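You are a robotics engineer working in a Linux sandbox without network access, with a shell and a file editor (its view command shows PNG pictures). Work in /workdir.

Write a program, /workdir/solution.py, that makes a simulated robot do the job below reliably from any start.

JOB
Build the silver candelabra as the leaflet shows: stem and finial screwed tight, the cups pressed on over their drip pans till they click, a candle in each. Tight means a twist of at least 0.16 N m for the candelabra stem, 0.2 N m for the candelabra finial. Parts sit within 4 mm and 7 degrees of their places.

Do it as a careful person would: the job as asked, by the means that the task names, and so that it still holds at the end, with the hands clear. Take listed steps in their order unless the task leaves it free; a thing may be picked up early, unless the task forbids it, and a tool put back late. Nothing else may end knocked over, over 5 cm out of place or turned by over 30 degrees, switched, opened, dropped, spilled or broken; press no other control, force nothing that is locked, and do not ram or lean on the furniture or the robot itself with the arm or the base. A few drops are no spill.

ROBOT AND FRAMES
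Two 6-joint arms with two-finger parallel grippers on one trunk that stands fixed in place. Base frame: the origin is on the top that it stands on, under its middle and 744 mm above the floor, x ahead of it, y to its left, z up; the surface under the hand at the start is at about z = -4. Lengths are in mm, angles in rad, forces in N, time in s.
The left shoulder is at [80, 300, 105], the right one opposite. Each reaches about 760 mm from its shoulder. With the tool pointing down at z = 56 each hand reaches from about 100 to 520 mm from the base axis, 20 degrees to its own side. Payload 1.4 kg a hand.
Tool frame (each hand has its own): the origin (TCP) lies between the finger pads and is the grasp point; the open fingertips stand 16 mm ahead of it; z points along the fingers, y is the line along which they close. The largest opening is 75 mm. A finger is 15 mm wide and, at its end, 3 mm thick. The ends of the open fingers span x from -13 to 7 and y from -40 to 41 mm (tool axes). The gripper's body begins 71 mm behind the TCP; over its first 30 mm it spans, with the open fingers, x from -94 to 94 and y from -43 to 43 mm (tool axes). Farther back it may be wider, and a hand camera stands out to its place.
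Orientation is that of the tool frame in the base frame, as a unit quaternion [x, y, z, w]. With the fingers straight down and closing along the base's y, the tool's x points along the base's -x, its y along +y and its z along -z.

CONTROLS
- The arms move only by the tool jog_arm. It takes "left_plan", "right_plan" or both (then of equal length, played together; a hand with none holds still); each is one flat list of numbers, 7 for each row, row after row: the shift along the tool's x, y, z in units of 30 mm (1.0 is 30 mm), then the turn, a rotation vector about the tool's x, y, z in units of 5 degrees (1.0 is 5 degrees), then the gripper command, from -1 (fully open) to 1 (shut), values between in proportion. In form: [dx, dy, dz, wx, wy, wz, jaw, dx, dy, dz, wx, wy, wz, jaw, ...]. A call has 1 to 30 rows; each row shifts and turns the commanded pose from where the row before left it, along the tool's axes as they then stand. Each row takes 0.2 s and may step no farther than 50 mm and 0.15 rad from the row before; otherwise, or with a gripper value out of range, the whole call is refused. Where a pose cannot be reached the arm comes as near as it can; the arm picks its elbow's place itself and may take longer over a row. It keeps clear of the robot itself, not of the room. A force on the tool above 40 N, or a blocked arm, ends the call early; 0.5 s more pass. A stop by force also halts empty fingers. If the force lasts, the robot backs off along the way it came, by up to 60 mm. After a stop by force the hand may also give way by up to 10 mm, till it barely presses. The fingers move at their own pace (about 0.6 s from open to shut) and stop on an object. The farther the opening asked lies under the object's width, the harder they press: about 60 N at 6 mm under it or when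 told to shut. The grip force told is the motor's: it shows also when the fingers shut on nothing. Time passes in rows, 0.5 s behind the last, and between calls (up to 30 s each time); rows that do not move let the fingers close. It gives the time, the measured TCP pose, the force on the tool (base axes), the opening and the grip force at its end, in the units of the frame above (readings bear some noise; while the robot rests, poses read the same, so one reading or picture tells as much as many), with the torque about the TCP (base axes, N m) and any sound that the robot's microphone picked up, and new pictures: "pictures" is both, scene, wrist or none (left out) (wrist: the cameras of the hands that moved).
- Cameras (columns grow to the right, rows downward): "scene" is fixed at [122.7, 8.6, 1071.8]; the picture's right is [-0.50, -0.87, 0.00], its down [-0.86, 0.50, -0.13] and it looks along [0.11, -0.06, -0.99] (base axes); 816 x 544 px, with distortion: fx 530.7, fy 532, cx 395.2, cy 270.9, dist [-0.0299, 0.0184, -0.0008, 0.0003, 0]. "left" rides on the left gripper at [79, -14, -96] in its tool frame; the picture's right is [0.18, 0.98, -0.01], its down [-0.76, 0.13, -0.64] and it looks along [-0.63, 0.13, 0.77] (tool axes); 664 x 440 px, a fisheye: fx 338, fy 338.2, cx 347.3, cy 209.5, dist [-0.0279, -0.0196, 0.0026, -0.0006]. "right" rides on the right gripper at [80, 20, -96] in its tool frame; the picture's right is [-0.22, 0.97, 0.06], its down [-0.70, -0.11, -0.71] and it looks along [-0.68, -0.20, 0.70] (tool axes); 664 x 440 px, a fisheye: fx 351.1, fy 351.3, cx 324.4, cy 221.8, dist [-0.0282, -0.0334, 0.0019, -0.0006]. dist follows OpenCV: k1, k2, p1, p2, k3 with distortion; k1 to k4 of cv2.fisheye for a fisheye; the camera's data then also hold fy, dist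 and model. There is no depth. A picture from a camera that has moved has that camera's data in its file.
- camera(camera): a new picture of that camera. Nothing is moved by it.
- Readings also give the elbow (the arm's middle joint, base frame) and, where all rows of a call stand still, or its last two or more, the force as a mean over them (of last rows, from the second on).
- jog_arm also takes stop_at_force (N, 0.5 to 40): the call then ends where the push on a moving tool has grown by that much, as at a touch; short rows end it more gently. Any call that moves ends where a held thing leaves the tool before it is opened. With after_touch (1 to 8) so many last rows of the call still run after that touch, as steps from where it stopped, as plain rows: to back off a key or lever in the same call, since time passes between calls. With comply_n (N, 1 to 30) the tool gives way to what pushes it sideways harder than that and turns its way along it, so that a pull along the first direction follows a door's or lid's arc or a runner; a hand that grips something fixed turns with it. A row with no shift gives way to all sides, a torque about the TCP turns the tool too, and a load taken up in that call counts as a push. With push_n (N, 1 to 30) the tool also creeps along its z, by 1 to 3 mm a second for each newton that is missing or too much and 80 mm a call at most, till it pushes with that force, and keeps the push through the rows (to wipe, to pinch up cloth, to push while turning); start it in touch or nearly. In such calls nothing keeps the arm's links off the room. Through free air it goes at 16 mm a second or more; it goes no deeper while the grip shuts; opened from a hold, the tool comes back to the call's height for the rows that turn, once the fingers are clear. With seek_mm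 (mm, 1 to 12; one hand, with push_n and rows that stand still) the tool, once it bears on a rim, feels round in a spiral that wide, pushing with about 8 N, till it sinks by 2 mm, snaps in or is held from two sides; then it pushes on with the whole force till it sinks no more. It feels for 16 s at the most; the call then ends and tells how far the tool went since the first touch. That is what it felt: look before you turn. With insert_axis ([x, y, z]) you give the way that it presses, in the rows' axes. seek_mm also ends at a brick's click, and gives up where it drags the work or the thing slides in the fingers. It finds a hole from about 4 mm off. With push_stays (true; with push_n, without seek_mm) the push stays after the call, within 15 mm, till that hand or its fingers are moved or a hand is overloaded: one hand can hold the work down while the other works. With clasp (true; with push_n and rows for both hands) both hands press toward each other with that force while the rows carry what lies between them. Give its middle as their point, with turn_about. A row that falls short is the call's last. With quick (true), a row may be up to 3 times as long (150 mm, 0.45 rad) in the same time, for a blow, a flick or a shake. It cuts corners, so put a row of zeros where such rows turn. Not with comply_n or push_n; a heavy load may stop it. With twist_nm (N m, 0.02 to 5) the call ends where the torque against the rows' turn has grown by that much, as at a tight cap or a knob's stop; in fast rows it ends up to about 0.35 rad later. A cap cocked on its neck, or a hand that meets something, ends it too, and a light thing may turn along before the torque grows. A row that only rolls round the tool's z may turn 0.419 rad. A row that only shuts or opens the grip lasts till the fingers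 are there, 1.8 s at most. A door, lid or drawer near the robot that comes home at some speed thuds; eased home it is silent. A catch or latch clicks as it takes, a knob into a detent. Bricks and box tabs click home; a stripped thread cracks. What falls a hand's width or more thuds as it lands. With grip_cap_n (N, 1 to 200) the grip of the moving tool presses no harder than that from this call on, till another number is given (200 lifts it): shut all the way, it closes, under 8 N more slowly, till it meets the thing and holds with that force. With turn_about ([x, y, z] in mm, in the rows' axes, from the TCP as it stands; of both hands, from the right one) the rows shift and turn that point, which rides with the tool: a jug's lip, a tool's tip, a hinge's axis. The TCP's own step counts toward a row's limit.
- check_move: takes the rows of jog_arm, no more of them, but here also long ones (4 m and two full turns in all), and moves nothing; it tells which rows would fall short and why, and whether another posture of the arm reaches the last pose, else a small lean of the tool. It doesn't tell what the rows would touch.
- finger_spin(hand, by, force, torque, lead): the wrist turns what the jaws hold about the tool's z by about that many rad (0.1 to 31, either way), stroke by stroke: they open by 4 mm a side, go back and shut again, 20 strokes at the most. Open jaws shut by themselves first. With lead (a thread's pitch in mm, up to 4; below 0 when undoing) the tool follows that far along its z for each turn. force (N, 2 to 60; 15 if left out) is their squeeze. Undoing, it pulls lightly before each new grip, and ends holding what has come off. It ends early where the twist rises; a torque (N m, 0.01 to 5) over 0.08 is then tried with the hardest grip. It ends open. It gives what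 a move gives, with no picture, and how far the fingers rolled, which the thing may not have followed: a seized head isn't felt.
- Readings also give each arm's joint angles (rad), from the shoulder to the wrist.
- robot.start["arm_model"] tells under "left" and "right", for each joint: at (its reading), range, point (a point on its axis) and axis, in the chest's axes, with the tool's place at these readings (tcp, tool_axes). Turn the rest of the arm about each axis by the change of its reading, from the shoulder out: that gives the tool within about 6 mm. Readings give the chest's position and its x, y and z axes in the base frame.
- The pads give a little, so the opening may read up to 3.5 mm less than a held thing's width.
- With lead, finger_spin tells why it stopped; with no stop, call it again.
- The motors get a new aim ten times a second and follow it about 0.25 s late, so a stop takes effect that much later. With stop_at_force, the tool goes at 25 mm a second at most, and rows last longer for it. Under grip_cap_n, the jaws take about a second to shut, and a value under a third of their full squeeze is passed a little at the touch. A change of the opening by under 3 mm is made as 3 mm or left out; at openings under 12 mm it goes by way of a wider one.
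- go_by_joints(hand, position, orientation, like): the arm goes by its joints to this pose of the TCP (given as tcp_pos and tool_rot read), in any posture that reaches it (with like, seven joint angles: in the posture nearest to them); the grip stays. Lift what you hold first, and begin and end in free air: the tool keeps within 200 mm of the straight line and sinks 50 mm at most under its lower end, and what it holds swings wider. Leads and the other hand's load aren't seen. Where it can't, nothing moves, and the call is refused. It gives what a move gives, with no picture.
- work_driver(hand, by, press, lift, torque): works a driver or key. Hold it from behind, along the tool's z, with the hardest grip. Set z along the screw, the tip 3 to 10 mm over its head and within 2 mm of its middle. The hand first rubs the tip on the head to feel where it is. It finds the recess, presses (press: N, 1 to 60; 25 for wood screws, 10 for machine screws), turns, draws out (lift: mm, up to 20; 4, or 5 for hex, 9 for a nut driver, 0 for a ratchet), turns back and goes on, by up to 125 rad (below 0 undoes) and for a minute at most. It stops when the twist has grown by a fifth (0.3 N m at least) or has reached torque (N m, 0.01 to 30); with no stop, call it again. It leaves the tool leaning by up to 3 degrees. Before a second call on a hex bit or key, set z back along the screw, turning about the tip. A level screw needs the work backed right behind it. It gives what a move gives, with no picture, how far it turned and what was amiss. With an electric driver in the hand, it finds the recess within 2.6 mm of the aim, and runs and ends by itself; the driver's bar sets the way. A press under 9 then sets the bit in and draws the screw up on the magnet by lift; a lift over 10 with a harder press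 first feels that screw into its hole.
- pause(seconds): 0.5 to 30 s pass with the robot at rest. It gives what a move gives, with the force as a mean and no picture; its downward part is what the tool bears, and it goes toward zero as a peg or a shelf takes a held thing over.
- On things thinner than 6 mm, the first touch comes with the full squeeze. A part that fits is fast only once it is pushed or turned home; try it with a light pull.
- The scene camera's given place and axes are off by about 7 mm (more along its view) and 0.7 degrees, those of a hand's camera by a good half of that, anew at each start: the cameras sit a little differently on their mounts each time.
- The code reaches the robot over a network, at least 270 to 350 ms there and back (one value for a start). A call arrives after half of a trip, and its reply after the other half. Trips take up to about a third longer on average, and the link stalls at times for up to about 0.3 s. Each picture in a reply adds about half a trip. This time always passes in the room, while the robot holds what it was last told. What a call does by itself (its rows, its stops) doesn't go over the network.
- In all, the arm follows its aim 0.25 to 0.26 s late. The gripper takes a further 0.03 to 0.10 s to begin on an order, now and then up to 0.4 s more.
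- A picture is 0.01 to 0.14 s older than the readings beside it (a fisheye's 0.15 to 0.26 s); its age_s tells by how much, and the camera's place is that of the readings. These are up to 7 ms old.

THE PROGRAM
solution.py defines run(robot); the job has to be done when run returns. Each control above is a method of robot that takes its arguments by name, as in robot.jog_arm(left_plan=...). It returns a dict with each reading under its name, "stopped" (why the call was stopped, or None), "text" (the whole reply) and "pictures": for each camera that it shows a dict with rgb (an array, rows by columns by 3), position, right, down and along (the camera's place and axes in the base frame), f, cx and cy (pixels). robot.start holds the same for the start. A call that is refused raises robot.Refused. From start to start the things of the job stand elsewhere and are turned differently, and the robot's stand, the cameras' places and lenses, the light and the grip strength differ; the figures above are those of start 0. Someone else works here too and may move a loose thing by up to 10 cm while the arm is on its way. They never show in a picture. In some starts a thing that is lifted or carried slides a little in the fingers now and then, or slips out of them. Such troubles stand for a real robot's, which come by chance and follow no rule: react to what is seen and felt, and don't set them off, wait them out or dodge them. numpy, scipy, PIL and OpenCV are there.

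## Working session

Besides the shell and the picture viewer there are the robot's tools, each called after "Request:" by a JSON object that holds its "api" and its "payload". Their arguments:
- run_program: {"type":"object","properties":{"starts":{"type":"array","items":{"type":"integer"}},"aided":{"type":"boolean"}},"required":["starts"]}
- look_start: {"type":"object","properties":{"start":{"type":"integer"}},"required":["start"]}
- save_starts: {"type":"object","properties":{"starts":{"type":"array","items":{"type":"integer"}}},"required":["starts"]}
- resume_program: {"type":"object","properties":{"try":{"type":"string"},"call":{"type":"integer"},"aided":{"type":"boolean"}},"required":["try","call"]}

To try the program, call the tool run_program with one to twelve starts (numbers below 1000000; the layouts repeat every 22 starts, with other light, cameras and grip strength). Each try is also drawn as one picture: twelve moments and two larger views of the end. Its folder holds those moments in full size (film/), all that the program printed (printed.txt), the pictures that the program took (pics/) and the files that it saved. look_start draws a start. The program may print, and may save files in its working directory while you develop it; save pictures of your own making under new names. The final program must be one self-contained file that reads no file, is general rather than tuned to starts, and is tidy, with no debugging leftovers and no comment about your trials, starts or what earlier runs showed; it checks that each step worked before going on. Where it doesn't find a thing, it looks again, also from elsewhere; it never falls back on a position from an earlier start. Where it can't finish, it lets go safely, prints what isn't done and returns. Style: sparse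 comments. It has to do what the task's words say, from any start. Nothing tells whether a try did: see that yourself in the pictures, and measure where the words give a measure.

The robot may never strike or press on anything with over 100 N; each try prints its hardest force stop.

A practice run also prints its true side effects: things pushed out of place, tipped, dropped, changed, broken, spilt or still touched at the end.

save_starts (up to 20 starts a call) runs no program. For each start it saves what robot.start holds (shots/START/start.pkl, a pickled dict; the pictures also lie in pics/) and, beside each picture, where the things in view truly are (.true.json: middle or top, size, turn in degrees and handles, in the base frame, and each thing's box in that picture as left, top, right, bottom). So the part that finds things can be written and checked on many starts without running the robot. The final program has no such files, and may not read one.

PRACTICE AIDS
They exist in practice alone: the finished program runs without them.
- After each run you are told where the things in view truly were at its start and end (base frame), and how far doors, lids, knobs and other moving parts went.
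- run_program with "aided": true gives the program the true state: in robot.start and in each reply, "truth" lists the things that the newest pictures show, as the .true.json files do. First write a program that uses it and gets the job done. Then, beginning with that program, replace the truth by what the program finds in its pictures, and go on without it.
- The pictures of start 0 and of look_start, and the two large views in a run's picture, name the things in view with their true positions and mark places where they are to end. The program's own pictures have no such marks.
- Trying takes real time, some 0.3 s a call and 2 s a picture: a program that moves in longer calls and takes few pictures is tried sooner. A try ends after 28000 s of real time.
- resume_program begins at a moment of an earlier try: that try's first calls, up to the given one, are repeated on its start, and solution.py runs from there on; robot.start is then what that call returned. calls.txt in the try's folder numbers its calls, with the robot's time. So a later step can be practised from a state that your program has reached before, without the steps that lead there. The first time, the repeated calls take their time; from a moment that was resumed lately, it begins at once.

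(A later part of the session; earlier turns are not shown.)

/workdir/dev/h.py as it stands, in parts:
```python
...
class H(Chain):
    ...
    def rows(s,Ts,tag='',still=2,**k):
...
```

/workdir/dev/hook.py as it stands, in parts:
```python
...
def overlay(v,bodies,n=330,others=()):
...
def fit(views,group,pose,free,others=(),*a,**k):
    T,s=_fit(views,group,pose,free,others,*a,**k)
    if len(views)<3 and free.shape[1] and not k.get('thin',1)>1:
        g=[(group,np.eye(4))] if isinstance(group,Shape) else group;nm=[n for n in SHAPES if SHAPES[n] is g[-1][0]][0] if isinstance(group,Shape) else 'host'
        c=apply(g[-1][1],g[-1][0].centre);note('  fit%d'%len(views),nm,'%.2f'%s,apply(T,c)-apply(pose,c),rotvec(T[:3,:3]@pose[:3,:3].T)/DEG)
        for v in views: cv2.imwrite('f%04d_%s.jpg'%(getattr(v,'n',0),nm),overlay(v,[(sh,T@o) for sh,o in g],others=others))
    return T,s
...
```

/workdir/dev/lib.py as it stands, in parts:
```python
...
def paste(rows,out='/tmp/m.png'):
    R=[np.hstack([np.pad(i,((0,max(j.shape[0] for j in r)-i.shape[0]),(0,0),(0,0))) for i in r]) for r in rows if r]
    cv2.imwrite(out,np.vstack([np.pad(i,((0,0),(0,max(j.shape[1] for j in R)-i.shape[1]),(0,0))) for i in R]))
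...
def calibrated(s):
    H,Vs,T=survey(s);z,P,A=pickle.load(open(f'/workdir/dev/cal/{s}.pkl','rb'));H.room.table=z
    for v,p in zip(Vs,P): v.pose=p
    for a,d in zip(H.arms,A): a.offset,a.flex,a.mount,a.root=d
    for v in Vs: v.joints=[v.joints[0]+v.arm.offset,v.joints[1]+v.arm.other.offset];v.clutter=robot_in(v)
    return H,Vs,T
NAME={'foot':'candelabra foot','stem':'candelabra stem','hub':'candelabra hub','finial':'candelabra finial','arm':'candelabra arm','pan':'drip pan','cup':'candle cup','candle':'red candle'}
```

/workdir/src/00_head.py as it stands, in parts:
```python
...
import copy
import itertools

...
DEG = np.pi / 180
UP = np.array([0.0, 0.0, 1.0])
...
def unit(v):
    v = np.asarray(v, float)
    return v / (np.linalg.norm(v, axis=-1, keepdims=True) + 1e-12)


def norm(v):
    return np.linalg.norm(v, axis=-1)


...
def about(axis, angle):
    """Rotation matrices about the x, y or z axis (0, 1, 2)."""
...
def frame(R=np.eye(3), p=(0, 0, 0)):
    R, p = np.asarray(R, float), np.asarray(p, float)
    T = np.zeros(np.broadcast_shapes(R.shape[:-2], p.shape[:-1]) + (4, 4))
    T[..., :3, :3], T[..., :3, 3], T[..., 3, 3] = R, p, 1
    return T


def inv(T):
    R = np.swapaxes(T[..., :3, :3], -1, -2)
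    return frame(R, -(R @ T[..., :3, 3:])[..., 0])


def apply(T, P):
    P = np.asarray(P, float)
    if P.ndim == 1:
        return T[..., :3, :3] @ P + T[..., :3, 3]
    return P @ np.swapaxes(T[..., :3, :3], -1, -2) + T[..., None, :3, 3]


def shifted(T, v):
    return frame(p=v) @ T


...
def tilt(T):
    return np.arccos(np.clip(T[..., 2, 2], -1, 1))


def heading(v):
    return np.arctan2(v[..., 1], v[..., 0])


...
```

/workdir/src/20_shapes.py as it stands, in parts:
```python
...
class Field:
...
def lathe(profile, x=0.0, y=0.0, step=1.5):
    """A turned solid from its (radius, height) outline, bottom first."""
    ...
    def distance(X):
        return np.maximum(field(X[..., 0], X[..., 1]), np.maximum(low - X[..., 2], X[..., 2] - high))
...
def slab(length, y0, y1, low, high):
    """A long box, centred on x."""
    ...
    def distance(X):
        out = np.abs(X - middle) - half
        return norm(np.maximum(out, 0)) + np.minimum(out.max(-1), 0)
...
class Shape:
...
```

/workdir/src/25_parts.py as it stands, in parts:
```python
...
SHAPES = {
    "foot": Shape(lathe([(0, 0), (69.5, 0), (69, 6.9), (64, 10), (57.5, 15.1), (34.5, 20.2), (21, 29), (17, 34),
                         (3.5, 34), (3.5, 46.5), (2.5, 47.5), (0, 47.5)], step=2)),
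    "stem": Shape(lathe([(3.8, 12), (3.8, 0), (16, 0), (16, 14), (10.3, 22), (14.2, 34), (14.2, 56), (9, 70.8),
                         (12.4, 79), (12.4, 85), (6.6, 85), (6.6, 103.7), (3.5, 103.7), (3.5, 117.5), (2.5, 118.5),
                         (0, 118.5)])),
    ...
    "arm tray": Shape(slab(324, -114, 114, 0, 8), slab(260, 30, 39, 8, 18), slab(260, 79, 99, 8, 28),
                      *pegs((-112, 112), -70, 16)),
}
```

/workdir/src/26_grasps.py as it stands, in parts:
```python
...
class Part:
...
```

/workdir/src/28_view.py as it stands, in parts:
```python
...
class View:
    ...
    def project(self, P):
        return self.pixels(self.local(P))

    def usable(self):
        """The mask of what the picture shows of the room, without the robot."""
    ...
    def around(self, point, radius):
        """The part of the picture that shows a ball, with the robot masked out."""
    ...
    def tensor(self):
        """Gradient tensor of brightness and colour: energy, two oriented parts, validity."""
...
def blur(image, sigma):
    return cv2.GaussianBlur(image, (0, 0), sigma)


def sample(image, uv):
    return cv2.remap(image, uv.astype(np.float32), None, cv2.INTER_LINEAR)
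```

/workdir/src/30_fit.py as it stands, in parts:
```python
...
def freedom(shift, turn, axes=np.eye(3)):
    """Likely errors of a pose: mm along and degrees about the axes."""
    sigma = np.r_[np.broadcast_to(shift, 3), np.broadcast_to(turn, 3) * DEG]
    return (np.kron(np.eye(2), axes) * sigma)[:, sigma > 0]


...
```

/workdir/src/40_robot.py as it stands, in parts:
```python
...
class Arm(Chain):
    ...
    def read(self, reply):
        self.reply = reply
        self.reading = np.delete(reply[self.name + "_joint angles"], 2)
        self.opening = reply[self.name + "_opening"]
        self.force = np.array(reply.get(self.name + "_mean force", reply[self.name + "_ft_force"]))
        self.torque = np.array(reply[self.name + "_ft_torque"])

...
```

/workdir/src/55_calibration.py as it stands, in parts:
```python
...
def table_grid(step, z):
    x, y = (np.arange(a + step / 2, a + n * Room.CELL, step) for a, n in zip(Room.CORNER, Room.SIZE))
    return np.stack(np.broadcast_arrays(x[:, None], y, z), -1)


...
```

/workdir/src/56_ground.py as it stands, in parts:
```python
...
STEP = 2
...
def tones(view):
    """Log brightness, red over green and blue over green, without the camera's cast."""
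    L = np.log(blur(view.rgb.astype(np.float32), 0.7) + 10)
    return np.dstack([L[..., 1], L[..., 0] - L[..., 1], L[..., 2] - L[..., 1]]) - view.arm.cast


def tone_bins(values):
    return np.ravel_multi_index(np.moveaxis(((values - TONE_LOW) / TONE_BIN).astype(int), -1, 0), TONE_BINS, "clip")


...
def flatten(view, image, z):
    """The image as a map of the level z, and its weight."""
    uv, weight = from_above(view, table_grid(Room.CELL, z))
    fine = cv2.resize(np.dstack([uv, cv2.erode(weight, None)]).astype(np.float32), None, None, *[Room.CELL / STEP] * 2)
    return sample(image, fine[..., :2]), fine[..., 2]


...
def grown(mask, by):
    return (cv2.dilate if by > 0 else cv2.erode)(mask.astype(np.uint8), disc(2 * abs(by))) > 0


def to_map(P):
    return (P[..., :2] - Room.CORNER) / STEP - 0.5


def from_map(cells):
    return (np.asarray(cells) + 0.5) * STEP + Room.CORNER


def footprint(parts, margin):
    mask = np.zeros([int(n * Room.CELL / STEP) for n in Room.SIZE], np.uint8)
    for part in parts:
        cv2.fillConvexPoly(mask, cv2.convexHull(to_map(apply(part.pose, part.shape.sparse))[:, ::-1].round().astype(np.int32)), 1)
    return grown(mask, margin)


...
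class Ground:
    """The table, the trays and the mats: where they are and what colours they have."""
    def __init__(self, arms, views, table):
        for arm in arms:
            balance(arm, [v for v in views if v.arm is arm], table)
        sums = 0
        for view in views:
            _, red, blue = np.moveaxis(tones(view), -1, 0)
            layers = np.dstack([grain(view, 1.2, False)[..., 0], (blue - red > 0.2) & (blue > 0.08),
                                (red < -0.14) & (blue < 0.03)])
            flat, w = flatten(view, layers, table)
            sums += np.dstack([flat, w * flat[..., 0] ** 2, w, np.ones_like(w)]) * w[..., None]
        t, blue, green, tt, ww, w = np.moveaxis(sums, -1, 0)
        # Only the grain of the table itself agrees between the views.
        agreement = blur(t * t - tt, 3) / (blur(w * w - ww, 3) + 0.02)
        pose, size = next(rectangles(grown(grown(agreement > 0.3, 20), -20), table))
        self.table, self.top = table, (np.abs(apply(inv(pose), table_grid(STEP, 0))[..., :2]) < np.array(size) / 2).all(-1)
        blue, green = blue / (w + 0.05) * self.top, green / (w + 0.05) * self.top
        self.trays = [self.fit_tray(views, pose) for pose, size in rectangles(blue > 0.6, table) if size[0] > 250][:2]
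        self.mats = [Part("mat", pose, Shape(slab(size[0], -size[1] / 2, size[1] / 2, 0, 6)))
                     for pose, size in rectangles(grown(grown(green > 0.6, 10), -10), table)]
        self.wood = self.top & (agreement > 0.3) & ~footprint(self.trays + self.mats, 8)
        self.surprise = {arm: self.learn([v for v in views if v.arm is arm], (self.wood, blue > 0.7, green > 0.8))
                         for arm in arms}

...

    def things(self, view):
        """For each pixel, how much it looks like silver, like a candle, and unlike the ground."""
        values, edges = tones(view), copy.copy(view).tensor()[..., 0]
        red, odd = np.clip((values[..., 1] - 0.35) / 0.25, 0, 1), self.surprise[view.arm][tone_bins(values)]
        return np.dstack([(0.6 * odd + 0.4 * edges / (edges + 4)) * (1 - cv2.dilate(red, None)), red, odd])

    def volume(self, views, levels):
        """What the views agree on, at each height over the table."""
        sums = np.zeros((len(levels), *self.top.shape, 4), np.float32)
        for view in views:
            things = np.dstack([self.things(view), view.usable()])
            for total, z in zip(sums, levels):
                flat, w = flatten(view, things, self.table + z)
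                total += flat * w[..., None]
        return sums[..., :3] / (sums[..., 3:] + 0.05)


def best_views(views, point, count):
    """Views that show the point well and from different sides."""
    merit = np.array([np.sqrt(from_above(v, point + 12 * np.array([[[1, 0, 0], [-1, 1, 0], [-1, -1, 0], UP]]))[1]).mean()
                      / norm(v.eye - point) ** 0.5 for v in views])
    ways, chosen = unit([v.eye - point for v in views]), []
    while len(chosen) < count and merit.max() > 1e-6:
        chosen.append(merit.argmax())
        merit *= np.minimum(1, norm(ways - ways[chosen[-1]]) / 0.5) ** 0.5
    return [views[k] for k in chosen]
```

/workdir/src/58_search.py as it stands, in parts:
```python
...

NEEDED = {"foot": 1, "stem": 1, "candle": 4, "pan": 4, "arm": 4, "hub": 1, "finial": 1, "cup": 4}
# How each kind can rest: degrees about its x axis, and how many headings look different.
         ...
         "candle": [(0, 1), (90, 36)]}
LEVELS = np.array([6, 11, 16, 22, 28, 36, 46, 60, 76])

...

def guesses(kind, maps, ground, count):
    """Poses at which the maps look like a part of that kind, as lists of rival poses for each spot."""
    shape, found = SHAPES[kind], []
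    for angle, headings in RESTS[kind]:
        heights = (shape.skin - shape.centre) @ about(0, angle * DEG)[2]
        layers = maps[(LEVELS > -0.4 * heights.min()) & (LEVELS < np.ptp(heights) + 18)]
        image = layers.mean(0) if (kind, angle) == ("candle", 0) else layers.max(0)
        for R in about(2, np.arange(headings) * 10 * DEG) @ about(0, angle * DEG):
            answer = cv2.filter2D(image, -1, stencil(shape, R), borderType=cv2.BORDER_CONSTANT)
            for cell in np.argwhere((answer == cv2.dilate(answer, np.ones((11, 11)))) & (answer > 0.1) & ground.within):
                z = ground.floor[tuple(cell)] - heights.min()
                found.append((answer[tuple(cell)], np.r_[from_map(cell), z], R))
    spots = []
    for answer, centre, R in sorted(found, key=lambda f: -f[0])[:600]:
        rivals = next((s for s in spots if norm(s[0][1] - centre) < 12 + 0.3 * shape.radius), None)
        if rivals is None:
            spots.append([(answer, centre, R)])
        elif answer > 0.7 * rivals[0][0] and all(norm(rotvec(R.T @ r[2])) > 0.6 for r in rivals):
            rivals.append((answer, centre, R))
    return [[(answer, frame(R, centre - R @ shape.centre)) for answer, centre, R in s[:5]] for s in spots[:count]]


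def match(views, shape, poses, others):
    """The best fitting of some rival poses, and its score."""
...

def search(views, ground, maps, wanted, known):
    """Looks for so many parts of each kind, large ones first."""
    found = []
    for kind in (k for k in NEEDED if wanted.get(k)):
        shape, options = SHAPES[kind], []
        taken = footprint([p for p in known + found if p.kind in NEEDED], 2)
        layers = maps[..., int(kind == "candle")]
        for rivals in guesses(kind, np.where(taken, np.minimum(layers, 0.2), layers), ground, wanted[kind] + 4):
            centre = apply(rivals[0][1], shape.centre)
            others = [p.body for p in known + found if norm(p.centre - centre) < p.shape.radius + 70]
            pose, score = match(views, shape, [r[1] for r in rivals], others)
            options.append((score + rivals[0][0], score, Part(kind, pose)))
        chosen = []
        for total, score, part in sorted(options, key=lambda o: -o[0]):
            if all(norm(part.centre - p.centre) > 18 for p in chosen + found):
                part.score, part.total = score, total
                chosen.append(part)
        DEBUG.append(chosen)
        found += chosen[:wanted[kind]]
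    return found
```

View /tmp/m.png

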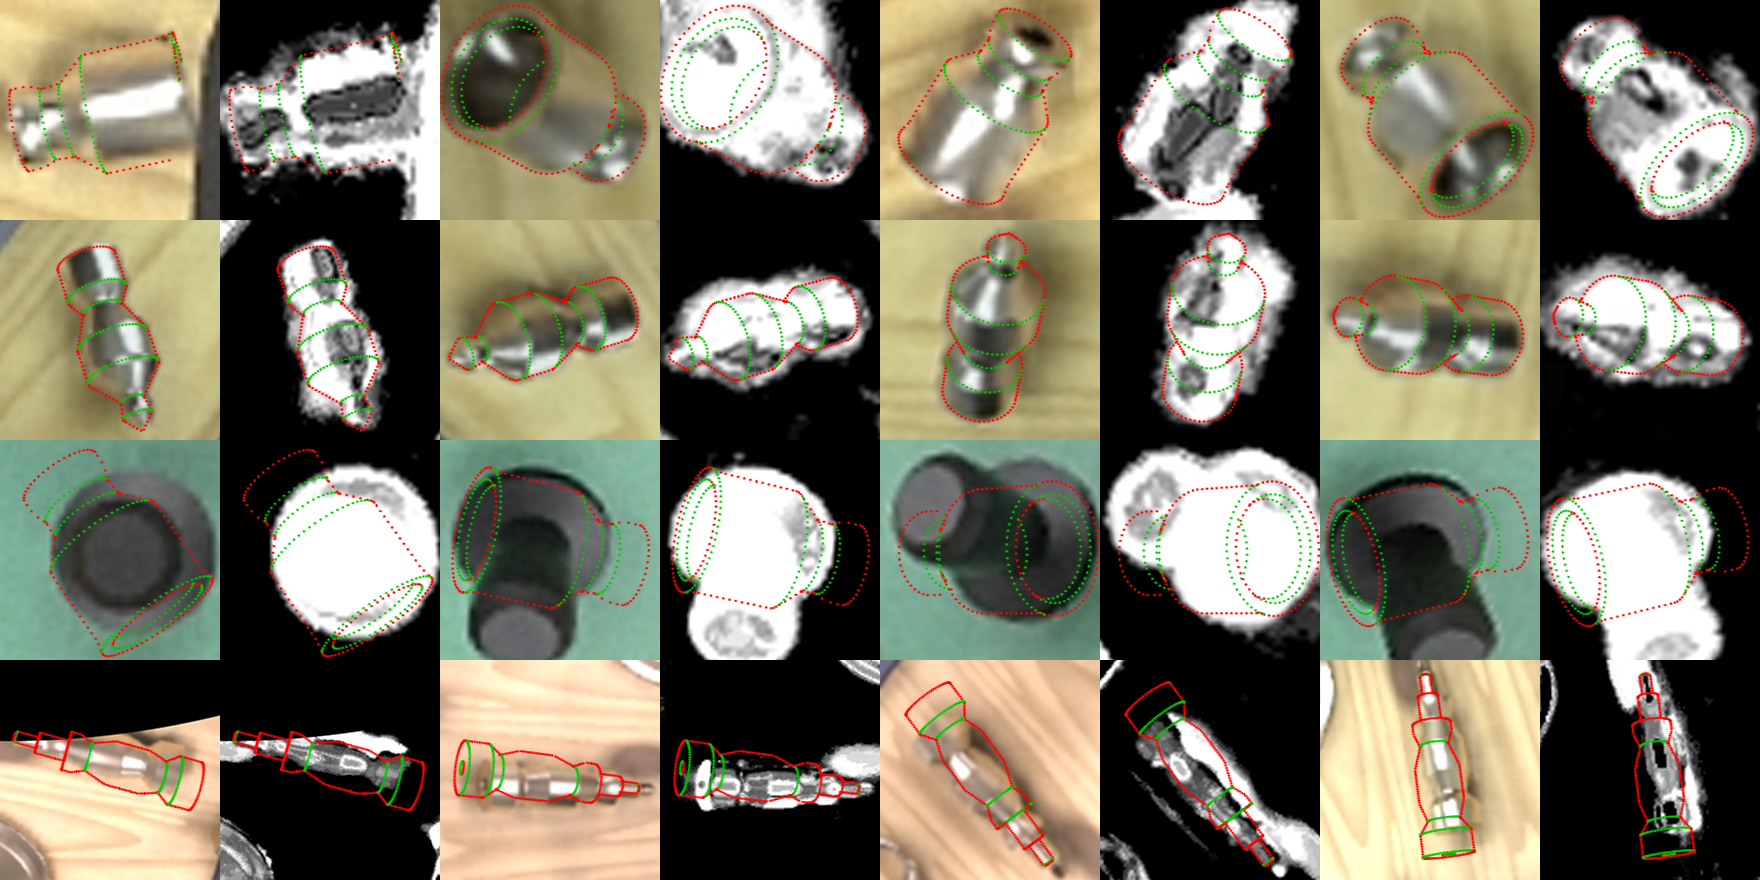

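```bash
cd /workdir && export OMP_NUM_THREADS=1 && python3 - <<'E'
p='src/56_ground.py';s=open(p).read()
a=s.index("    def things(self");b=s.index("def best_views")
s=s[:a]+'''    def things(self, view):
        """For each pixel, how much it looks like silver, like a candle, and unlike the ground; and its weight."""
        values, edges = tones(view), copy.copy(view).tensor()[..., 0]
        red, odd = np.clip((values[..., 1] - 0.35) / 0.25, 0, 1), self.surprise[view.arm][tone_bins(values)]
        weight = view.usable().copy()
        for shape, pose in (p.body for p in self.trays + self.mats):
            ends = shape.creases[:, None, :3] + shape.creases[:, None, 3:6] * [[-3], [3]]
            cv2.polylines(weight, view.project(apply(pose, ends)).round().astype(np.int32), False, 0, 5)
        silver = (0.55 * odd + 0.45 * edges / (edges + 3)) * (1 - cv2.dilate(red, None))
        return np.dstack([silver, red, odd, np.ones_like(odd)]) * weight[..., None]

    def volume(self, views, levels):
        """What the views agree on, at each height over the table."""
        sums = np.zeros((len(levels), *self.top.shape, 4), np.float32)
        for view in views:
            things = self.things(view)
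            for total, z in zip(sums, levels):
                flat, w = flatten(view, things, self.table + z)
                total += flat * w[..., None]
        sums[..., :3] /= sums[..., 3:] + 0.05
        return sums


'''+s[b:]
s=s.replace('''        self.surprise = {arm''','''        self.fixtures = self.trays + self.mats + [Part("plate", frame(p=[60, y, table])) for y in (-300, 300)]
        self.fixtures.append(Part("mast", frame(p=table * UP)))
        self.floor = table + 8 * footprint(self.trays, 1) + 6 * footprint(self.mats, 1)
        self.surprise = {arm''')
s=s.replace('''        self.mats = [Part("mat", pose, Shape(slab(size[0], -size[1] / 2, size[1] / 2, 0, 6)))''','''        self.mats = [Part("mat", pose, Shape(slab(size[0] - 4, 2 - size[1] / 2, size[1] / 2 - 2, 0, 6)))''')
open(p,'w').write(s)
p='src/25_parts.py';s=open(p).read()
s=s.replace('''-70, 16)),
''','''-70, 16)),
    "plate": Shape(slab(84, -114, 114, 0, 22)),
    "mast": Shape(lathe([(0, 0), (57, 0), (57, 20), (30, 40), (30, 500), (0, 500)], step=8)),
''')
open(p,'w').write(s)
p='src/58_search.py';s=open(p).read()
s=s.replace("def guesses(kind, maps, ground, count)","def guesses(kind, maps, ground, doubt, count)")
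s=s.replace("borderType=cv2.BORDER_CONSTANT)","borderType=cv2.BORDER_REPLICATE) - doubt").replace(" & (answer > 0.1) & ground.within"," & (answer > 0.05)")
a=s.index("def search(")
s=s[:a]+'''def search(views, ground, maps, doubt, wanted, known):
    """Looks for so many parts of each kind: first those that are plain to see, and large ones before small ones."""
    found = []
    for enough in (1.0, 0.6):
        for kind in NEEDED:
            missing = wanted.get(kind, 0) - sum(p.kind == kind for p in found)
            if missing < 1:
                continue
            shape, options = SHAPES[kind], []
            limit = np.where(footprint([p for p in known + found if p not in ground.trays + ground.mats], 2), 0.2, 0.6)
            layers = np.minimum(maps[..., int(kind == "candle")], limit.astype(np.float32))
            for rivals in guesses(kind, layers, ground, doubt, missing + (2 if enough == 1 else 6)):
                centre = apply(rivals[0][1], shape.centre)
                others = [p.body for p in known + found if norm(p.centre - centre) < p.shape.radius + 70]
                pose, score = match(views, shape, [r[1] for r in rivals], others)
                options.append((score / PLAIN[kind] + 2 * (rivals[0][0] - 0.3), Part(kind, pose)))
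                options[-1][1].score = score, rivals[0][0], enough
            DEBUG.append([p for m, p in sorted(options, key=lambda o: -o[0])])
            for merit, part in sorted(options, key=lambda o: -o[0]):
                if missing and merit > enough and all(norm(part.centre - p.centre) > 18 for p in found):
                    found.append(part)
                    missing -= 1
    return found
'''
s=s.replace('''LEVELS = np''','''PLAIN = {"foot": 0.3, "stem": 0.18, "candle": 0.45, "pan": 0.3, "arm": 0.2, "hub": 0.2, "finial": 0.18, "cup": 0.2}
LEVELS = np''')
s=s.replace('''"foot": 1, "stem": 1, "candle": 4, "pan": 4, "arm": 4, "hub": 1,''','''"foot": 1, "candle": 4, "pan": 4, "hub": 1, "stem": 1, "arm": 4,''')
open(p,'w').write(s)
E
cat > dev/t6.py <<'E'
exec(open('/workdir/dev/lib.py').read())
for s in map(int,sys.argv[1:]):
    H,Vs,T=calibrated(s);DEBUG.clear()
    t=time.time();G=Ground(H.arms,Vs,H.room.table);F=G.volume(Vs,LEVELS);t1=time.time()
    P=table_grid(STEP,0);far=np.min([norm(P[...,:2]-a.base[:2]) for a in H.arms],0)
    doubt=(~grown(G.top,10)+.15*footprint(G.mats,-20)+np.maximum(far-600,0)/1000+np.maximum(np.abs(P[...,1])-600,0)/500).astype(np.float32)
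    found=search(Vs,G,F,doubt,NEEDED,G.fixtures);print('==',s,'%.0f %.0f s'%(t1-t,time.time()-t1),end=' ');rows=[]
    # gauge
    A=[(p.centre[:2],min((np.array(t['centre'][:2]) for t in T if t['name']==NAME[p.kind]),key=lambda c:norm(c-p.centre[:2]))) for p in found if p.kind!='cup']
    A=np.array([a for a in A if norm(a[0]-a[1])<20]);M=cv2.estimateAffinePartial2D(A[:,0].copy(),A[:,1].copy())[0]
    for k in NEEDED:
        o=[];Ps=[p for p in found if p.kind==k]
        for p in Ps:
            d=[M@[*p.centre[:2],1]-t['centre'][:2] for t in T if t['name']==NAME[k]];e=min(norm(np.array(d))) if d else 99
            if e>4 and k!='cup': o.append('BAD%d'%e)
            rows.append(overlay(best_views(Vs,p.centre,1)[0],[p.body],96))
        rows+=[np.zeros((96,96,3),np.uint8)]*(NEEDED[k]-len(Ps))
        rej=[p for ch in DEBUG for p in ch if p.kind==k and all(norm(p.centre-q.centre)>25 for q in Ps)];m=lambda p:p.score[0]/PLAIN[k]+2*(p.score[1]-.3)
        print(k[:3],'MISS '*(NEEDED[k]-len(Ps))+'%.1f/%.1f'%(min(map(m,Ps),default=0),max(map(m,rej),default=0)),*o,end='; ')
    print(flush=True)
    cv2.imwrite(f'/tmp/p{s}.png',np.hstack(rows))
    M=F[:6].max(0);im=np.clip(np.dstack([M[...,0],M[...,0],M[...,0]+M[...,1]])*255,0,255).astype(np.uint8);im[~G.top]//=2
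    for p in found:
        for a in to_map(apply(p.pose,p.shape.sparse[::2])).round().astype(int): im[min(a[0],495),min(a[1],855)]=(255,100,0)
    cv2.imwrite(f'/tmp/g{s}.png',im[::-1,::-1])
    pickle.dump([(p.kind,p.pose,p.score) for p in found],open(f'/workdir/dev/cal/P{s}.pkl','wb'))
E
(python3 dev/t6.py $(seq 0 10) > /tmp/a.txt & python3 dev/t6.py $(seq 11 21) > /tmp/b.txt; wait; cat /tmp/a.txt /tmp/b.txt | cut -c1-190)
```

```text
== 0 7 21 s foo 1.5/0.1; can 1.4/0.5; pan 1.5/0.5; hub MISS 0.0/0.4; ste 1.4/0.7; arm 1.4/0.7; fin 1.2/0.9; cup 0.7/0.6; 
== 1 7 20 s foo 1.4/0.1; can 1.4/0.2; pan 1.5/0.6; hub MISS 0.0/0.4; ste MISS 0.0/0.6; arm MISS 1.0/0.6; fin 0.9/0.7 BAD6; cup MISS 1.1/0.6; 
== 2 7 18 s foo 1.9/0.1; can 1.2/0.3; pan 1.5/0.7; hub 1.6/0.5; ste 1.0/0.4; arm 1.2/0.7; fin 1.6/0.9; cup 0.8/0.6; 
== 3 7 21 s foo 1.9/0.2; can 1.5/0.3; pan 1.7/0.7; hub MISS 0.0/0.5; ste 1.3/0.6; arm 0.6/0.5 BAD147 BAD488; fin 0.7/0.7 BAD386; cup 0.6/0.8; 
== 4 7 19 s foo 1.7/0.5; can 1.3/0.4; pan 1.6/0.4; hub MISS 0.0/0.5; ste 1.2/0.9; arm 1.3/0.6; fin 1.0/0.7; cup 1.0/0.9; 
== 5 7 21 s foo 1.9/0.1; can 1.3/0.8; pan 1.6/1.0; hub 1.7/0.7; ste MISS 0.0/0.6; arm 0.7/0.6 BAD451; fin 1.2/0.9; cup 1.0/0.7; 
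== 6 7 19 s foo 1.6/0.1; can 1.4/0.5; pan 1.7/0.7; hub 2.0/0.4; ste 0.9/0.6 BAD268; arm 1.3/0.8; fin 1.2/0.7; cup 0.6/0.7; 
== 7 7 17 s foo 1.6/0.3; can 1.3/0.4; pan 1.5/0.7; hub 1.3/0.5; ste 1.3/0.5; arm 1.2/0.7; fin 1.1/0.7; cup 0.6/0.9; 
== 8 7 13 s foo 1.6/-0.0; can 1.3/0.4; pan 1.6/0.6; hub 2.0/0.4; ste 1.3/0.7 BAD504; arm 1.3/0.5; fin 1.1/0.8; cup 0.7/0.6; 
== 9 7 19 s foo 1.7/0.2; can 1.0/0.1; pan 1.5/0.5; hub 1.4/0.4; ste 1.0/0.6 BAD612; arm 1.1/0.8 BAD352; fin 1.1/0.8; cup 0.9/0.8; 
== 10 7 13 s foo 1.8/0.2; can 1.2/0.3; pan 1.4/0.3; hub 1.9/0.4; ste 1.5/0.7; arm 1.3/0.7; fin 1.2/0.8; cup 0.6/0.5; 
== 11 7 21 s foo 1.7/0.2; can 1.2/1.1; pan 1.5/0.7; hub 1.7/0.6; ste 0.6/0.6 BAD508; arm 1.1/0.4; fin 1.7/0.7; cup 0.7/0.6; 
== 12 7 21 s foo 1.6/0.1; can 1.5/0.5; pan 1.6/0.6; hub MISS 0.0/0.4; ste 1.4/0.9; arm 1.3/0.5; fin 0.8/0.8 BAD295; cup 0.6/0.6; 
== 13 7 22 s foo 1.5/0.2; can 1.4/0.9; pan 1.6/0.5; hub 1.3/0.4; ste 0.8/0.8 BAD571; arm 1.4/0.8; fin 1.1/1.0; cup 1.1/0.8; 
== 14 7 19 s foo 1.6/0.1; can 1.2/0.6; pan 1.6/0.7; hub 0.7/0.4 BAD684; ste 1.4/0.6; arm 1.1/0.4; fin 1.1/0.6; cup MISS 1.2/0.6; 
== 15 7 22 s foo 1.7/0.2; can 1.3/0.7; pan 1.5/0.6; hub 1.6/0.4; ste 1.0/0.8 BAD434; arm 0.6/0.6 BAD281 BAD310; fin 0.8/0.8 BAD509; cup 0.6/0.6; 
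== 16 7 20 s foo 1.2/0.1; can 1.1/0.4; pan 1.5/0.6; hub 1.8/0.4; ste 1.1/0.9; arm 0.6/0.6 BAD78; fin 1.3/0.7; cup 1.0/0.7; 
== 17 7 17 s foo 1.8/0.1; can 1.1/0.3; pan 1.5/0.5; hub 1.3/0.5; ste 0.7/0.6 BAD486; arm 1.3/0.4; fin 1.3/1.0; cup MISS 0.6/0.6; 
== 18 7 18 s foo 1.7/0.1; can 1.4/0.4; pan 1.7/0.4; hub 1.7/0.5; ste 1.5/0.7; arm 0.7/0.6 BAD331; fin 1.1/0.8; cup 1.0/0.6; 
== 19 7 19 s foo 1.5/0.2; can 1.3/0.4; pan 1.4/0.6; hub MISS 0.0/0.4; ste 0.9/0.9 BAD436; arm 1.3/0.5; fin 0.8/0.8 BAD444; cup MISS MISS 0.8/0.6; 
== 20 7 19 s foo 1.8/0.1; can 1.4/0.3; pan 1.5/0.4; hub 1.3/0.4; ste 1.4/0.5; arm 0.7/0.6 BAD627 BAD440; fin 1.5/0.8; cup MISS 0.6/0.6; 
== 21 7 17 s foo 1.7/0.1; can 1.1/0.5; pan 1.6/0.5; hub 2.3/0.4; ste 0.8/0.8 BAD511; arm 1.1/0.5; fin 1.2/0.9; cup 0.7/0.7; 
```

```bash
cd /workdir && python3 - <<'E'
import cv2,numpy as np
I=[cv2.imread(f'/tmp/g{s}.png')[90:470,150:760] for s in (0,1,3,6,19,21)]
cv2.imwrite('/tmp/m.png',np.vstack([np.hstack(I[:3]),np.hstack(I[3:])]))
E
```

```text
(no output)
```

View /tmp/m.png

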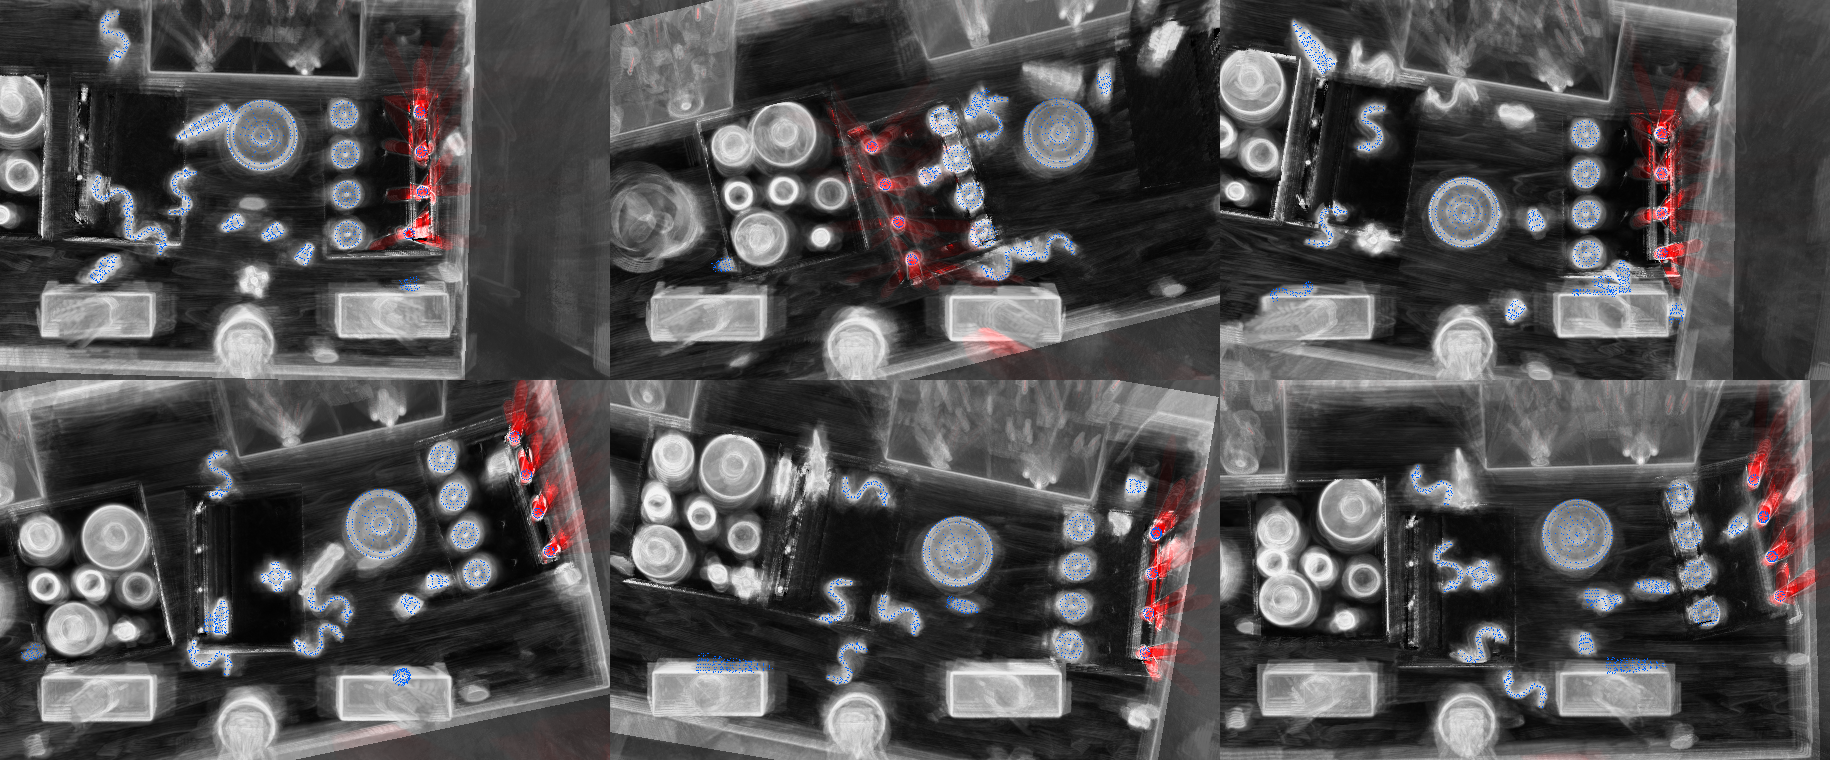

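```bash
cd /workdir && export OMP_NUM_THREADS=1 && cat > dev/t8.py <<'E'
exec(open('/workdir/dev/lib.py').read())
rows=[]
for s,ks in ((0,['hub']),(3,['finial','hub']),(6,['stem']),(21,['stem']),(8,['stem'])):
  H,Vs,T=calibrated(s);G=Ground(H.arms,Vs,H.room.table);F=G.volume(Vs,LEVELS);P=table_grid(STEP,0)
  for k in ks:
    t=[t for t in T if t['name']==NAME[k]][0];c=np.array(t['centre']);sh=SHAPES[k]
    g=guesses(k,np.minimum(F[...,0],.6),G,(norm(P[...,:2]-c[:2])>30).astype(np.float32),1)[0]
    print(s,k,c,t['yaw'],t['tilt'],'table',G.table)
    for a,p in g:
        q,sc=match(Vs,sh,[p],[]);print('   %.2f'%a,apply(p,sh.centre),'%.0f %.0f'%(heading(p[:3,0])/DEG,tilt(p)/DEG),'->%.2f'%sc,apply(q,sh.centre),'%.0f %.0f'%(heading(q[:3,0])/DEG,tilt(q)/DEG))
    rng=np.random.default_rng(0);best=(0,0)
    for i in range(12):
        R=about(2,(t['yaw']+180*(i%2))*DEG)@about(0,t['tilt']*DEG);best=max(best,match(Vs,sh,[frame(R,c+[0,0,2.7]+rng.normal(0,4,3)*[1,1,0]-R@sh.centre)],[])[::-1],key=lambda b:b[0])
    q=best[1];print('   best %.2f'%best[0],apply(q,sh.centre),'%.0f %.0f'%(heading(q[:3,0])/DEG,tilt(q)/DEG))
    rows.append([overlay(v,[(sh,q)],200) for v in best_views(Vs,c,4)])
paste([rows[i]+rows[i+1] for i in range(0,6,2)])
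E
python3 dev/t8.py | cut -c1-200
```

```text
0 hub [129. -17.   7.] -159.0 0 table -0.7757577383160807
   0.26 [121.   -19.    10.22] 20 0 ->0.29 [131.   -16.59   9.83] 21 1
   0.24 [141.   -25.    10.22] 60 0 ->0.06 [139.61 -24.09   8.79] 53 3
   best 0.30 [130.82 -16.57   9.73] -159 1
3 finial [ 465. -110.   12.] 3.0 85 table -0.32597884154726176
   0.26 [ 469.   -103.     13.09] -10 86 ->0.29 [ 464.23 -103.     13.74] -9 84
   0.26 [ 453.   -103.     13.09] -160 86 ->0.13 [ 452.12 -108.19    6.77] -172 84
   0.26 [455.   -89.    13.09] -50 86 ->0.07 [453.33 -86.29  15.34] -59 80
   0.26 [ 469.   -103.     13.09] 160 86 ->0.11 [ 474.54 -109.39   15.99] 165 84
   0.25 [ 455.   -113.     13.09] 30 86 ->0.10 [ 461.88 -106.66   15.6 ] 27 87
   best 0.29 [ 464.11 -103.28   13.93] -9 84
3 hub [216. 180.  16.] -72.0 15 table -0.32597884154726176
   0.28 [211.   163.    10.67] 0 0 ->0.07 [207.57 165.13  10.1 ] -10 2
   0.28 [207.   173.    10.67] 60 0 ->0.04 [204.16 176.39  11.58] 65 2
   best 0.31 [214.57 184.29  17.51] -71 15
6 stem [ 313. -146.    6.] -143.0 92 table -5.51106459041875
   0.25 [ 291.   -127.      8.46] 90 93 ->0.11 [ 290.46 -126.13    2.25] 101 96
   0.24 [ 311.   -145.      8.46] -130 93 ->0.25 [ 309.58 -146.47    8.35] -129 92
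   0.18 [ 297.   -137.      8.46] 0 93 ->0.06 [ 290.46 -135.75    9.67] 2 98
   best 0.27 [ 309.82 -146.17    8.04] -129 93
21 stem [493.   7.  14.] -62.0 98 table 0.451031273276409
   0.26 [495.     5.    14.42] 100 93 ->0.26 [495.63   6.03  15.28] 100 98
   0.25 [491.     1.    14.42] -70 93 ->0.10 [487.56   5.11  15.06] -67 86
   0.21 [473.    25.    14.42] -110 93 ->0.07 [475.65  22.63  12.13] -101 75
   0.20 [469.    11.    14.42] -10 93 ->0.10 [457.82  11.1   10.85] -5 93
   0.19 [485.    17.    14.42] 60 93 ->0.07 [488.87  13.54  12.57] 61 108
   best 0.26 [495.5    5.95  15.44] 101 98
8 stem [ 216. -127.    7.] -154.0 92 table -2.9724382846087662
   0.28 [ 209. -129.   11.] -140 93 ->0.19 [ 209.93 -129.43   10.  ] -141 92
   0.26 [ 209. -133.   11.] 30 93 ->0.10 [ 214.13 -133.79   10.17] 23 91
   best 0.19 [ 209.93 -129.27   10.05] -141 92
```

View /tmp/m.png

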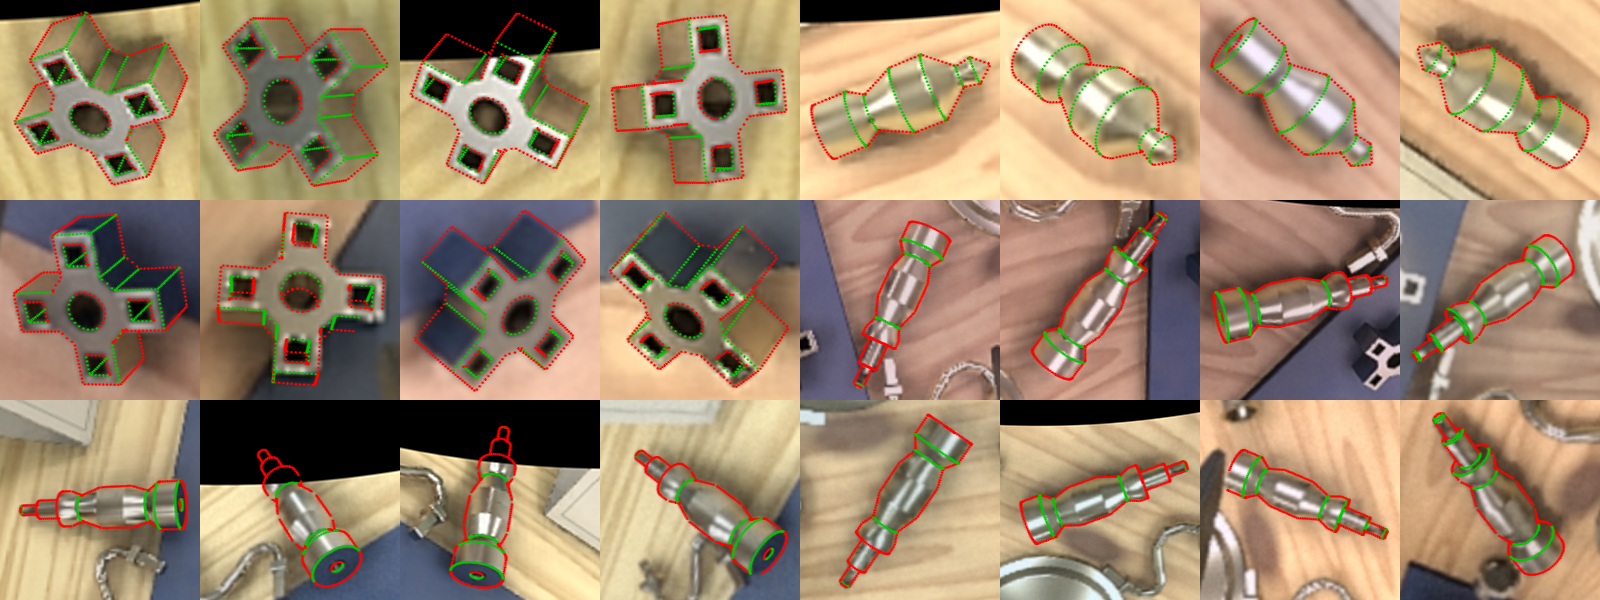

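```bash
cd /workdir && export OMP_NUM_THREADS=1 && cat > src/58_search.py <<'E'


# ---------------------------------------------------------------- finding the parts

NEEDED = {"foot": 1, "candle": 4, "pan": 4, "hub": 1, "stem": 1, "arm": 4, "finial": 1, "cup": 4}
PLAIN = {"foot": 0.26, "candle": 0.42, "pan": 0.3, "hub": 0.18, "stem": 0.17, "arm": 0.2, "finial": 0.17, "cup": 0.2}
RESTS = {"foot": [0], "candle": [0, 90], "pan": [0, 180], "hub": [0], "stem": [0, 94], "arm": [0, 80, 100, -80, -100],
         "finial": [0, 87], "cup": [0, 77, 97, 180]}
LEVELS = np.array([7, 13, 20, 28, 38, 55, 75])
PIXEL, TILE, SLIDE = 1.25, 40, 26
SHIFTS = np.stack(np.meshgrid(*[np.arange(-22, 23, 2)] * 2, np.arange(-3, 19, 3), indexing="ij"), -1)


@functools.cache
def resting(kind):
    """The poses in which a part can rest over the origin, and the map cells that its bulk covers in each."""
    shape, poses = SHAPES[kind], []
    for angle in RESTS[kind]:
        count = 9 if kind == "hub" else int(shape.radius) if angle % 180 or kind == "arm" else 1
        R = about(2, np.arange(count) * 2 * np.pi / (36 if kind == "hub" else count)) @ about(0, angle * DEG)
        poses += list(frame(R, -(R @ shape.centre) * [1, 1, 0] - (shape.skin @ R[0, 2]).min() * UP))
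    bulk = shape.sparse[np.linspace(0, len(shape.sparse) - 1, 40).astype(int)]
    return np.array(poses), np.round(apply(np.array(poses), bulk * (1 if kind == "arm" else [0.7, 0.7, 1]))[..., :2] / STEP).astype(int)


@functools.lru_cache(3000)
def outline(kind, direction):
    shape = SHAPES[kind]
    P, T, w = shape.edges(shape.centre + 350 * unit(direction), 2)
    some = np.linspace(0, len(P) - 1, min(len(P), 90)).astype(int)
    return np.float32([P[some], P[some] + T[some]]), np.float32(w[some] / w[some].sum())


class Glimpse:
    """A view's edges around a point, sorted by direction, so that outlines can be slid over them."""

    def __init__(self, view, centre):
        self.eye, self.centre, self.half = view.eye, centre, 68 + SLIDE
        z = unit(centre - view.eye)
        x = unit(np.cross(view.pose[:3, 1], z))
        self.axes, steps = np.array([x, np.cross(z, x), z]), np.arange(-self.half, self.half + 1)[:, None] * PIXEL
        uv, flat = view.project(centre + steps * x + steps[:, None] * self.axes[1]), copy.copy(view)
        flat.rgb, flat.valid, flat.edges = sample(view.rgb, uv), sample(view.usable(), uv), None
        energy, a, b, _ = np.moveaxis(flat.tensor(), -1, 0)
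        layers = []
        for angle in np.arange(8) * np.pi / 8:
            aligned = a * np.float32(np.cos(2 * angle)) + b * np.float32(np.sin(2 * angle))
            g, step = (np.maximum(energy + aligned, 0) / 2) ** 0.75, np.round([np.sin(angle), np.cos(angle)]).astype(int)
            peak = (g >= np.roll(g, step, (0, 1))) & (g >= np.roll(g, -step, (0, 1)))
            layer = cv2.dilate(peak * np.clip(aligned / (energy + 1e-9), 0, 1) ** 3 * g / (g + 0.7), None)
            layers.append(blur(layer, 0.8) - 0.7 * blur(layer, 5))
        self.windows = np.lib.stride_tricks.sliding_window_view(np.array(layers), (2 * SLIDE + 1,) * 2, (1, 2))
        self.shifts = np.clip(self.pixels(centre + SHIFTS).round().astype(int) + SLIDE, 0, 2 * SLIDE) @ [1, 2 * SLIDE + 1]

    def pixels(self, P):
        X = (P - self.eye) @ self.axes.T
        return X[..., :2] / X[..., 2:] * (norm(self.centre - self.eye) / PIXEL)

    def support(self, kind, pose):
        """How well the part's outline meets edges, for each of the shifts."""
        ends, w = outline(kind, tuple(np.round(-7 * self.axes[2] @ pose[:3, :3])))
        at, ahead = self.pixels(apply(pose, ends))
        direction = (np.round(heading(ahead - at) * 8 / np.pi).astype(int) + 4) % 8
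        u, v = np.clip(at.round().astype(int) + self.half - SLIDE, 0, 2 * (self.half - SLIDE)).T
        return (w @ self.windows[direction, v, u].reshape(len(w), -1))[self.shifts]


def guesses(views, table, maps, tiles, kinds):
    """For each kind, likely poses with their support, best first."""
    found, reach = {kind: [] for kind in kinds}, len(SHIFTS) // 2
    windows = np.lib.stride_tricks.sliding_window_view(np.pad(maps, [(60, 60), (60, 60), (0, 0)]), SHIFTS.shape[:2], (0, 1))
    for cell in tiles:
        origin, glimpses = np.r_[from_map(cell), table], None
        for kind in kinds:
            (poses, bulk), best = resting(kind), []
            rows, cols = np.moveaxis(bulk + cell + 60 - reach, -1, 0)
            cover = windows[rows, cols, int(kind == "candle")].mean(1)
            tops = cover.max((1, 2))
            for k in np.argsort(-tops)[:min(60, (tops > 0.75).sum())]:
                glimpses = glimpses or [Glimpse(v, origin + 20 * UP) for v in best_views(views, origin + 15 * UP, 4)]
                pose = shifted(poses[k], origin)
                score = sum((g.support(kind, pose) for g in glimpses), 0 * SHIFTS[..., 0]) / (len(glimpses) + 1)
                score += 0.5 * np.minimum(cover[k, ..., None] - 0.9, 0)
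                best.append((score.max(), shifted(pose, SHIFTS.reshape(-1, 3)[score.argmax()])))
            found[kind] += sorted(best, key=lambda b: -b[0])[:2]
    return {kind: sorted(found[kind], key=lambda b: -b[0]) for kind in kinds}


def match(views, part, others):
    near = [v.around(part.centre, part.shape.radius + 35) for v in best_views(views, part.centre, 5)]
    others = [p.body for p in others if p.shape.distance(apply(inv(p.pose), [part.centre]))[0] < 70]
    part.pose, score = fit(near, *part.body, freedom(3, 7), others, stages=(2.0, 1.2, 0.9, 0.8), thin=2)
    return score * min(1, 0.4 + 0.2 * len(near))


def search(views, ground, volume, doubt, wanted, known):
    """Finds up to so many parts of each kind, large ones first."""
    found, maps = [], np.clip((volume[..., :2].max(0) - 0.12) / 0.25, 0, 1)
    for kinds in (("foot", "candle", "pan"), ("hub", "stem", "arm", "finial", "cup")):
        maps *= ~footprint([p for p in known + found if p not in ground.trays + ground.mats], 1)[..., None]
        cores = ~footprint([p for p in found], 8) & grown(maps.max(-1) > 0.75, -4) & (doubt < 0.5)
        tiles = np.argwhere(cv2.dilate(cores.astype(np.uint8), np.ones((TILE // STEP + 1,) * 2))[::TILE // STEP, ::TILE // STEP])
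        DEBUG.append(len(tiles))
        for kind, options in guesses(views, ground.table, maps, tiles * (TILE // STEP), [k for k in kinds if wanted.get(k)]).items():
            tried = []
            for support, pose in options:
                part = Part(kind, pose)
                if len(tried) < 2 * wanted[kind] + 4 and not overlap(part, found + [p for p in tried if p.merit > 1.2]):
                    part.merit = match(views, part, known + found) / PLAIN[kind] - doubt[tuple(to_map(part.centre).astype(int))]
                    part.support = support
                    tried.append(part)
            DEBUG.append(tried)
            for part in sorted(tried, key=lambda p: -p.merit):
                if part.merit > 0.9 and sum(p.kind == kind for p in found) < wanted[kind] and not overlap(part, found):
                    found.append(part)
    return found


def overlap(part, others):
    """Whether the part would lie within one of the others."""
    P = apply(part.pose, part.shape.sparse)
    return any((p.shape.distance(apply(inv(p.pose), P)) < 2).mean() > 0.25 for p in others
               if norm(p.centre - part.centre) < p.shape.radius + part.shape.radius)
E
sed -i 's/^import itertools/import functools\nimport itertools/' src/00_head.py
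python3 - <<'E'
p='dev/t6.py';s=open(p).read()
s=s.replace(".15*footprint(G.mats,-20)+np.maximum(far-600,0)/1000+np.maximum(np.abs(P[...,1])-600,0)/500",".3*footprint(G.mats,-20)+np.maximum(far-600,0)/300+np.maximum(np.abs(P[...,1])-600,0)/300")
s=s.replace("for ch in DEBUG for p","for ch in DEBUG if isinstance(ch,list) for p").replace("m=lambda p:p.score[0]/PLAIN[k]+2*(p.score[1]-.3)","m=lambda p:p.merit").replace("p.score","p.merit").replace("time.time()-t1),end","time.time()-t1),[d for d in DEBUG if isinstance(d,int)],end")
open(p,'w').write(s)
E
(python3 dev/t6.py 0 1 3 > /tmp/a.txt & python3 dev/t6.py 6 19 21 > /tmp/b.txt; wait; cat /tmp/a.txt /tmp/b.txt | cut -c1-190)
```

```text
== 0 5 106 s [548, 521] foo 2.0/0.8; can 1.4/0.5; pan 1.6/1.3; hub 1.7/0.6; ste 1.6/0.7; arm 1.4/0.8; fin 1.3/0.9; cup 1.0/0.9; 
== 1 6 115 s [599, 586] foo 1.7/0.8; can 1.0/0.3; pan 1.6/1.3; hub 1.2/0.6; ste 2.1/1.4 BAD387; arm MISS 1.1/0.6; fin 1.1/0.8 BAD178; cup 1.0/0.6; 
== 3 6 118 s [601, 574] foo 2.1/0.9; can 1.5/0.3; pan 1.6/1.2; hub 1.6/0.8; ste 1.5/0.9; arm 1.3/0.8; fin 1.7/0.8; cup 1.3/1.2; 
== 6 5 116 s [600, 586] foo 1.8/1.0; can 1.5/0.5; pan 1.7/1.3; hub 2.3/0.7; ste 1.6/0.9; arm 1.2/0.7; fin 1.3/0.9; cup 1.4/1.3; 
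== 19 6 123 s [619, 603] foo 1.7/0.6; can 1.2/0.6; pan 1.4/1.3; hub 1.6/0.8; ste 1.6/0.8; arm 1.2/0.8; fin 1.4/0.8; cup 1.0/0.9; 
== 21 6 129 s [665, 647] foo 1.9/1.0; can 1.0/0.5; pan 1.7/1.2; hub 2.5/0.6; ste 1.4/0.9; arm 1.2/0.8; fin 1.3/0.9; cup 0.9/0.9; 
```

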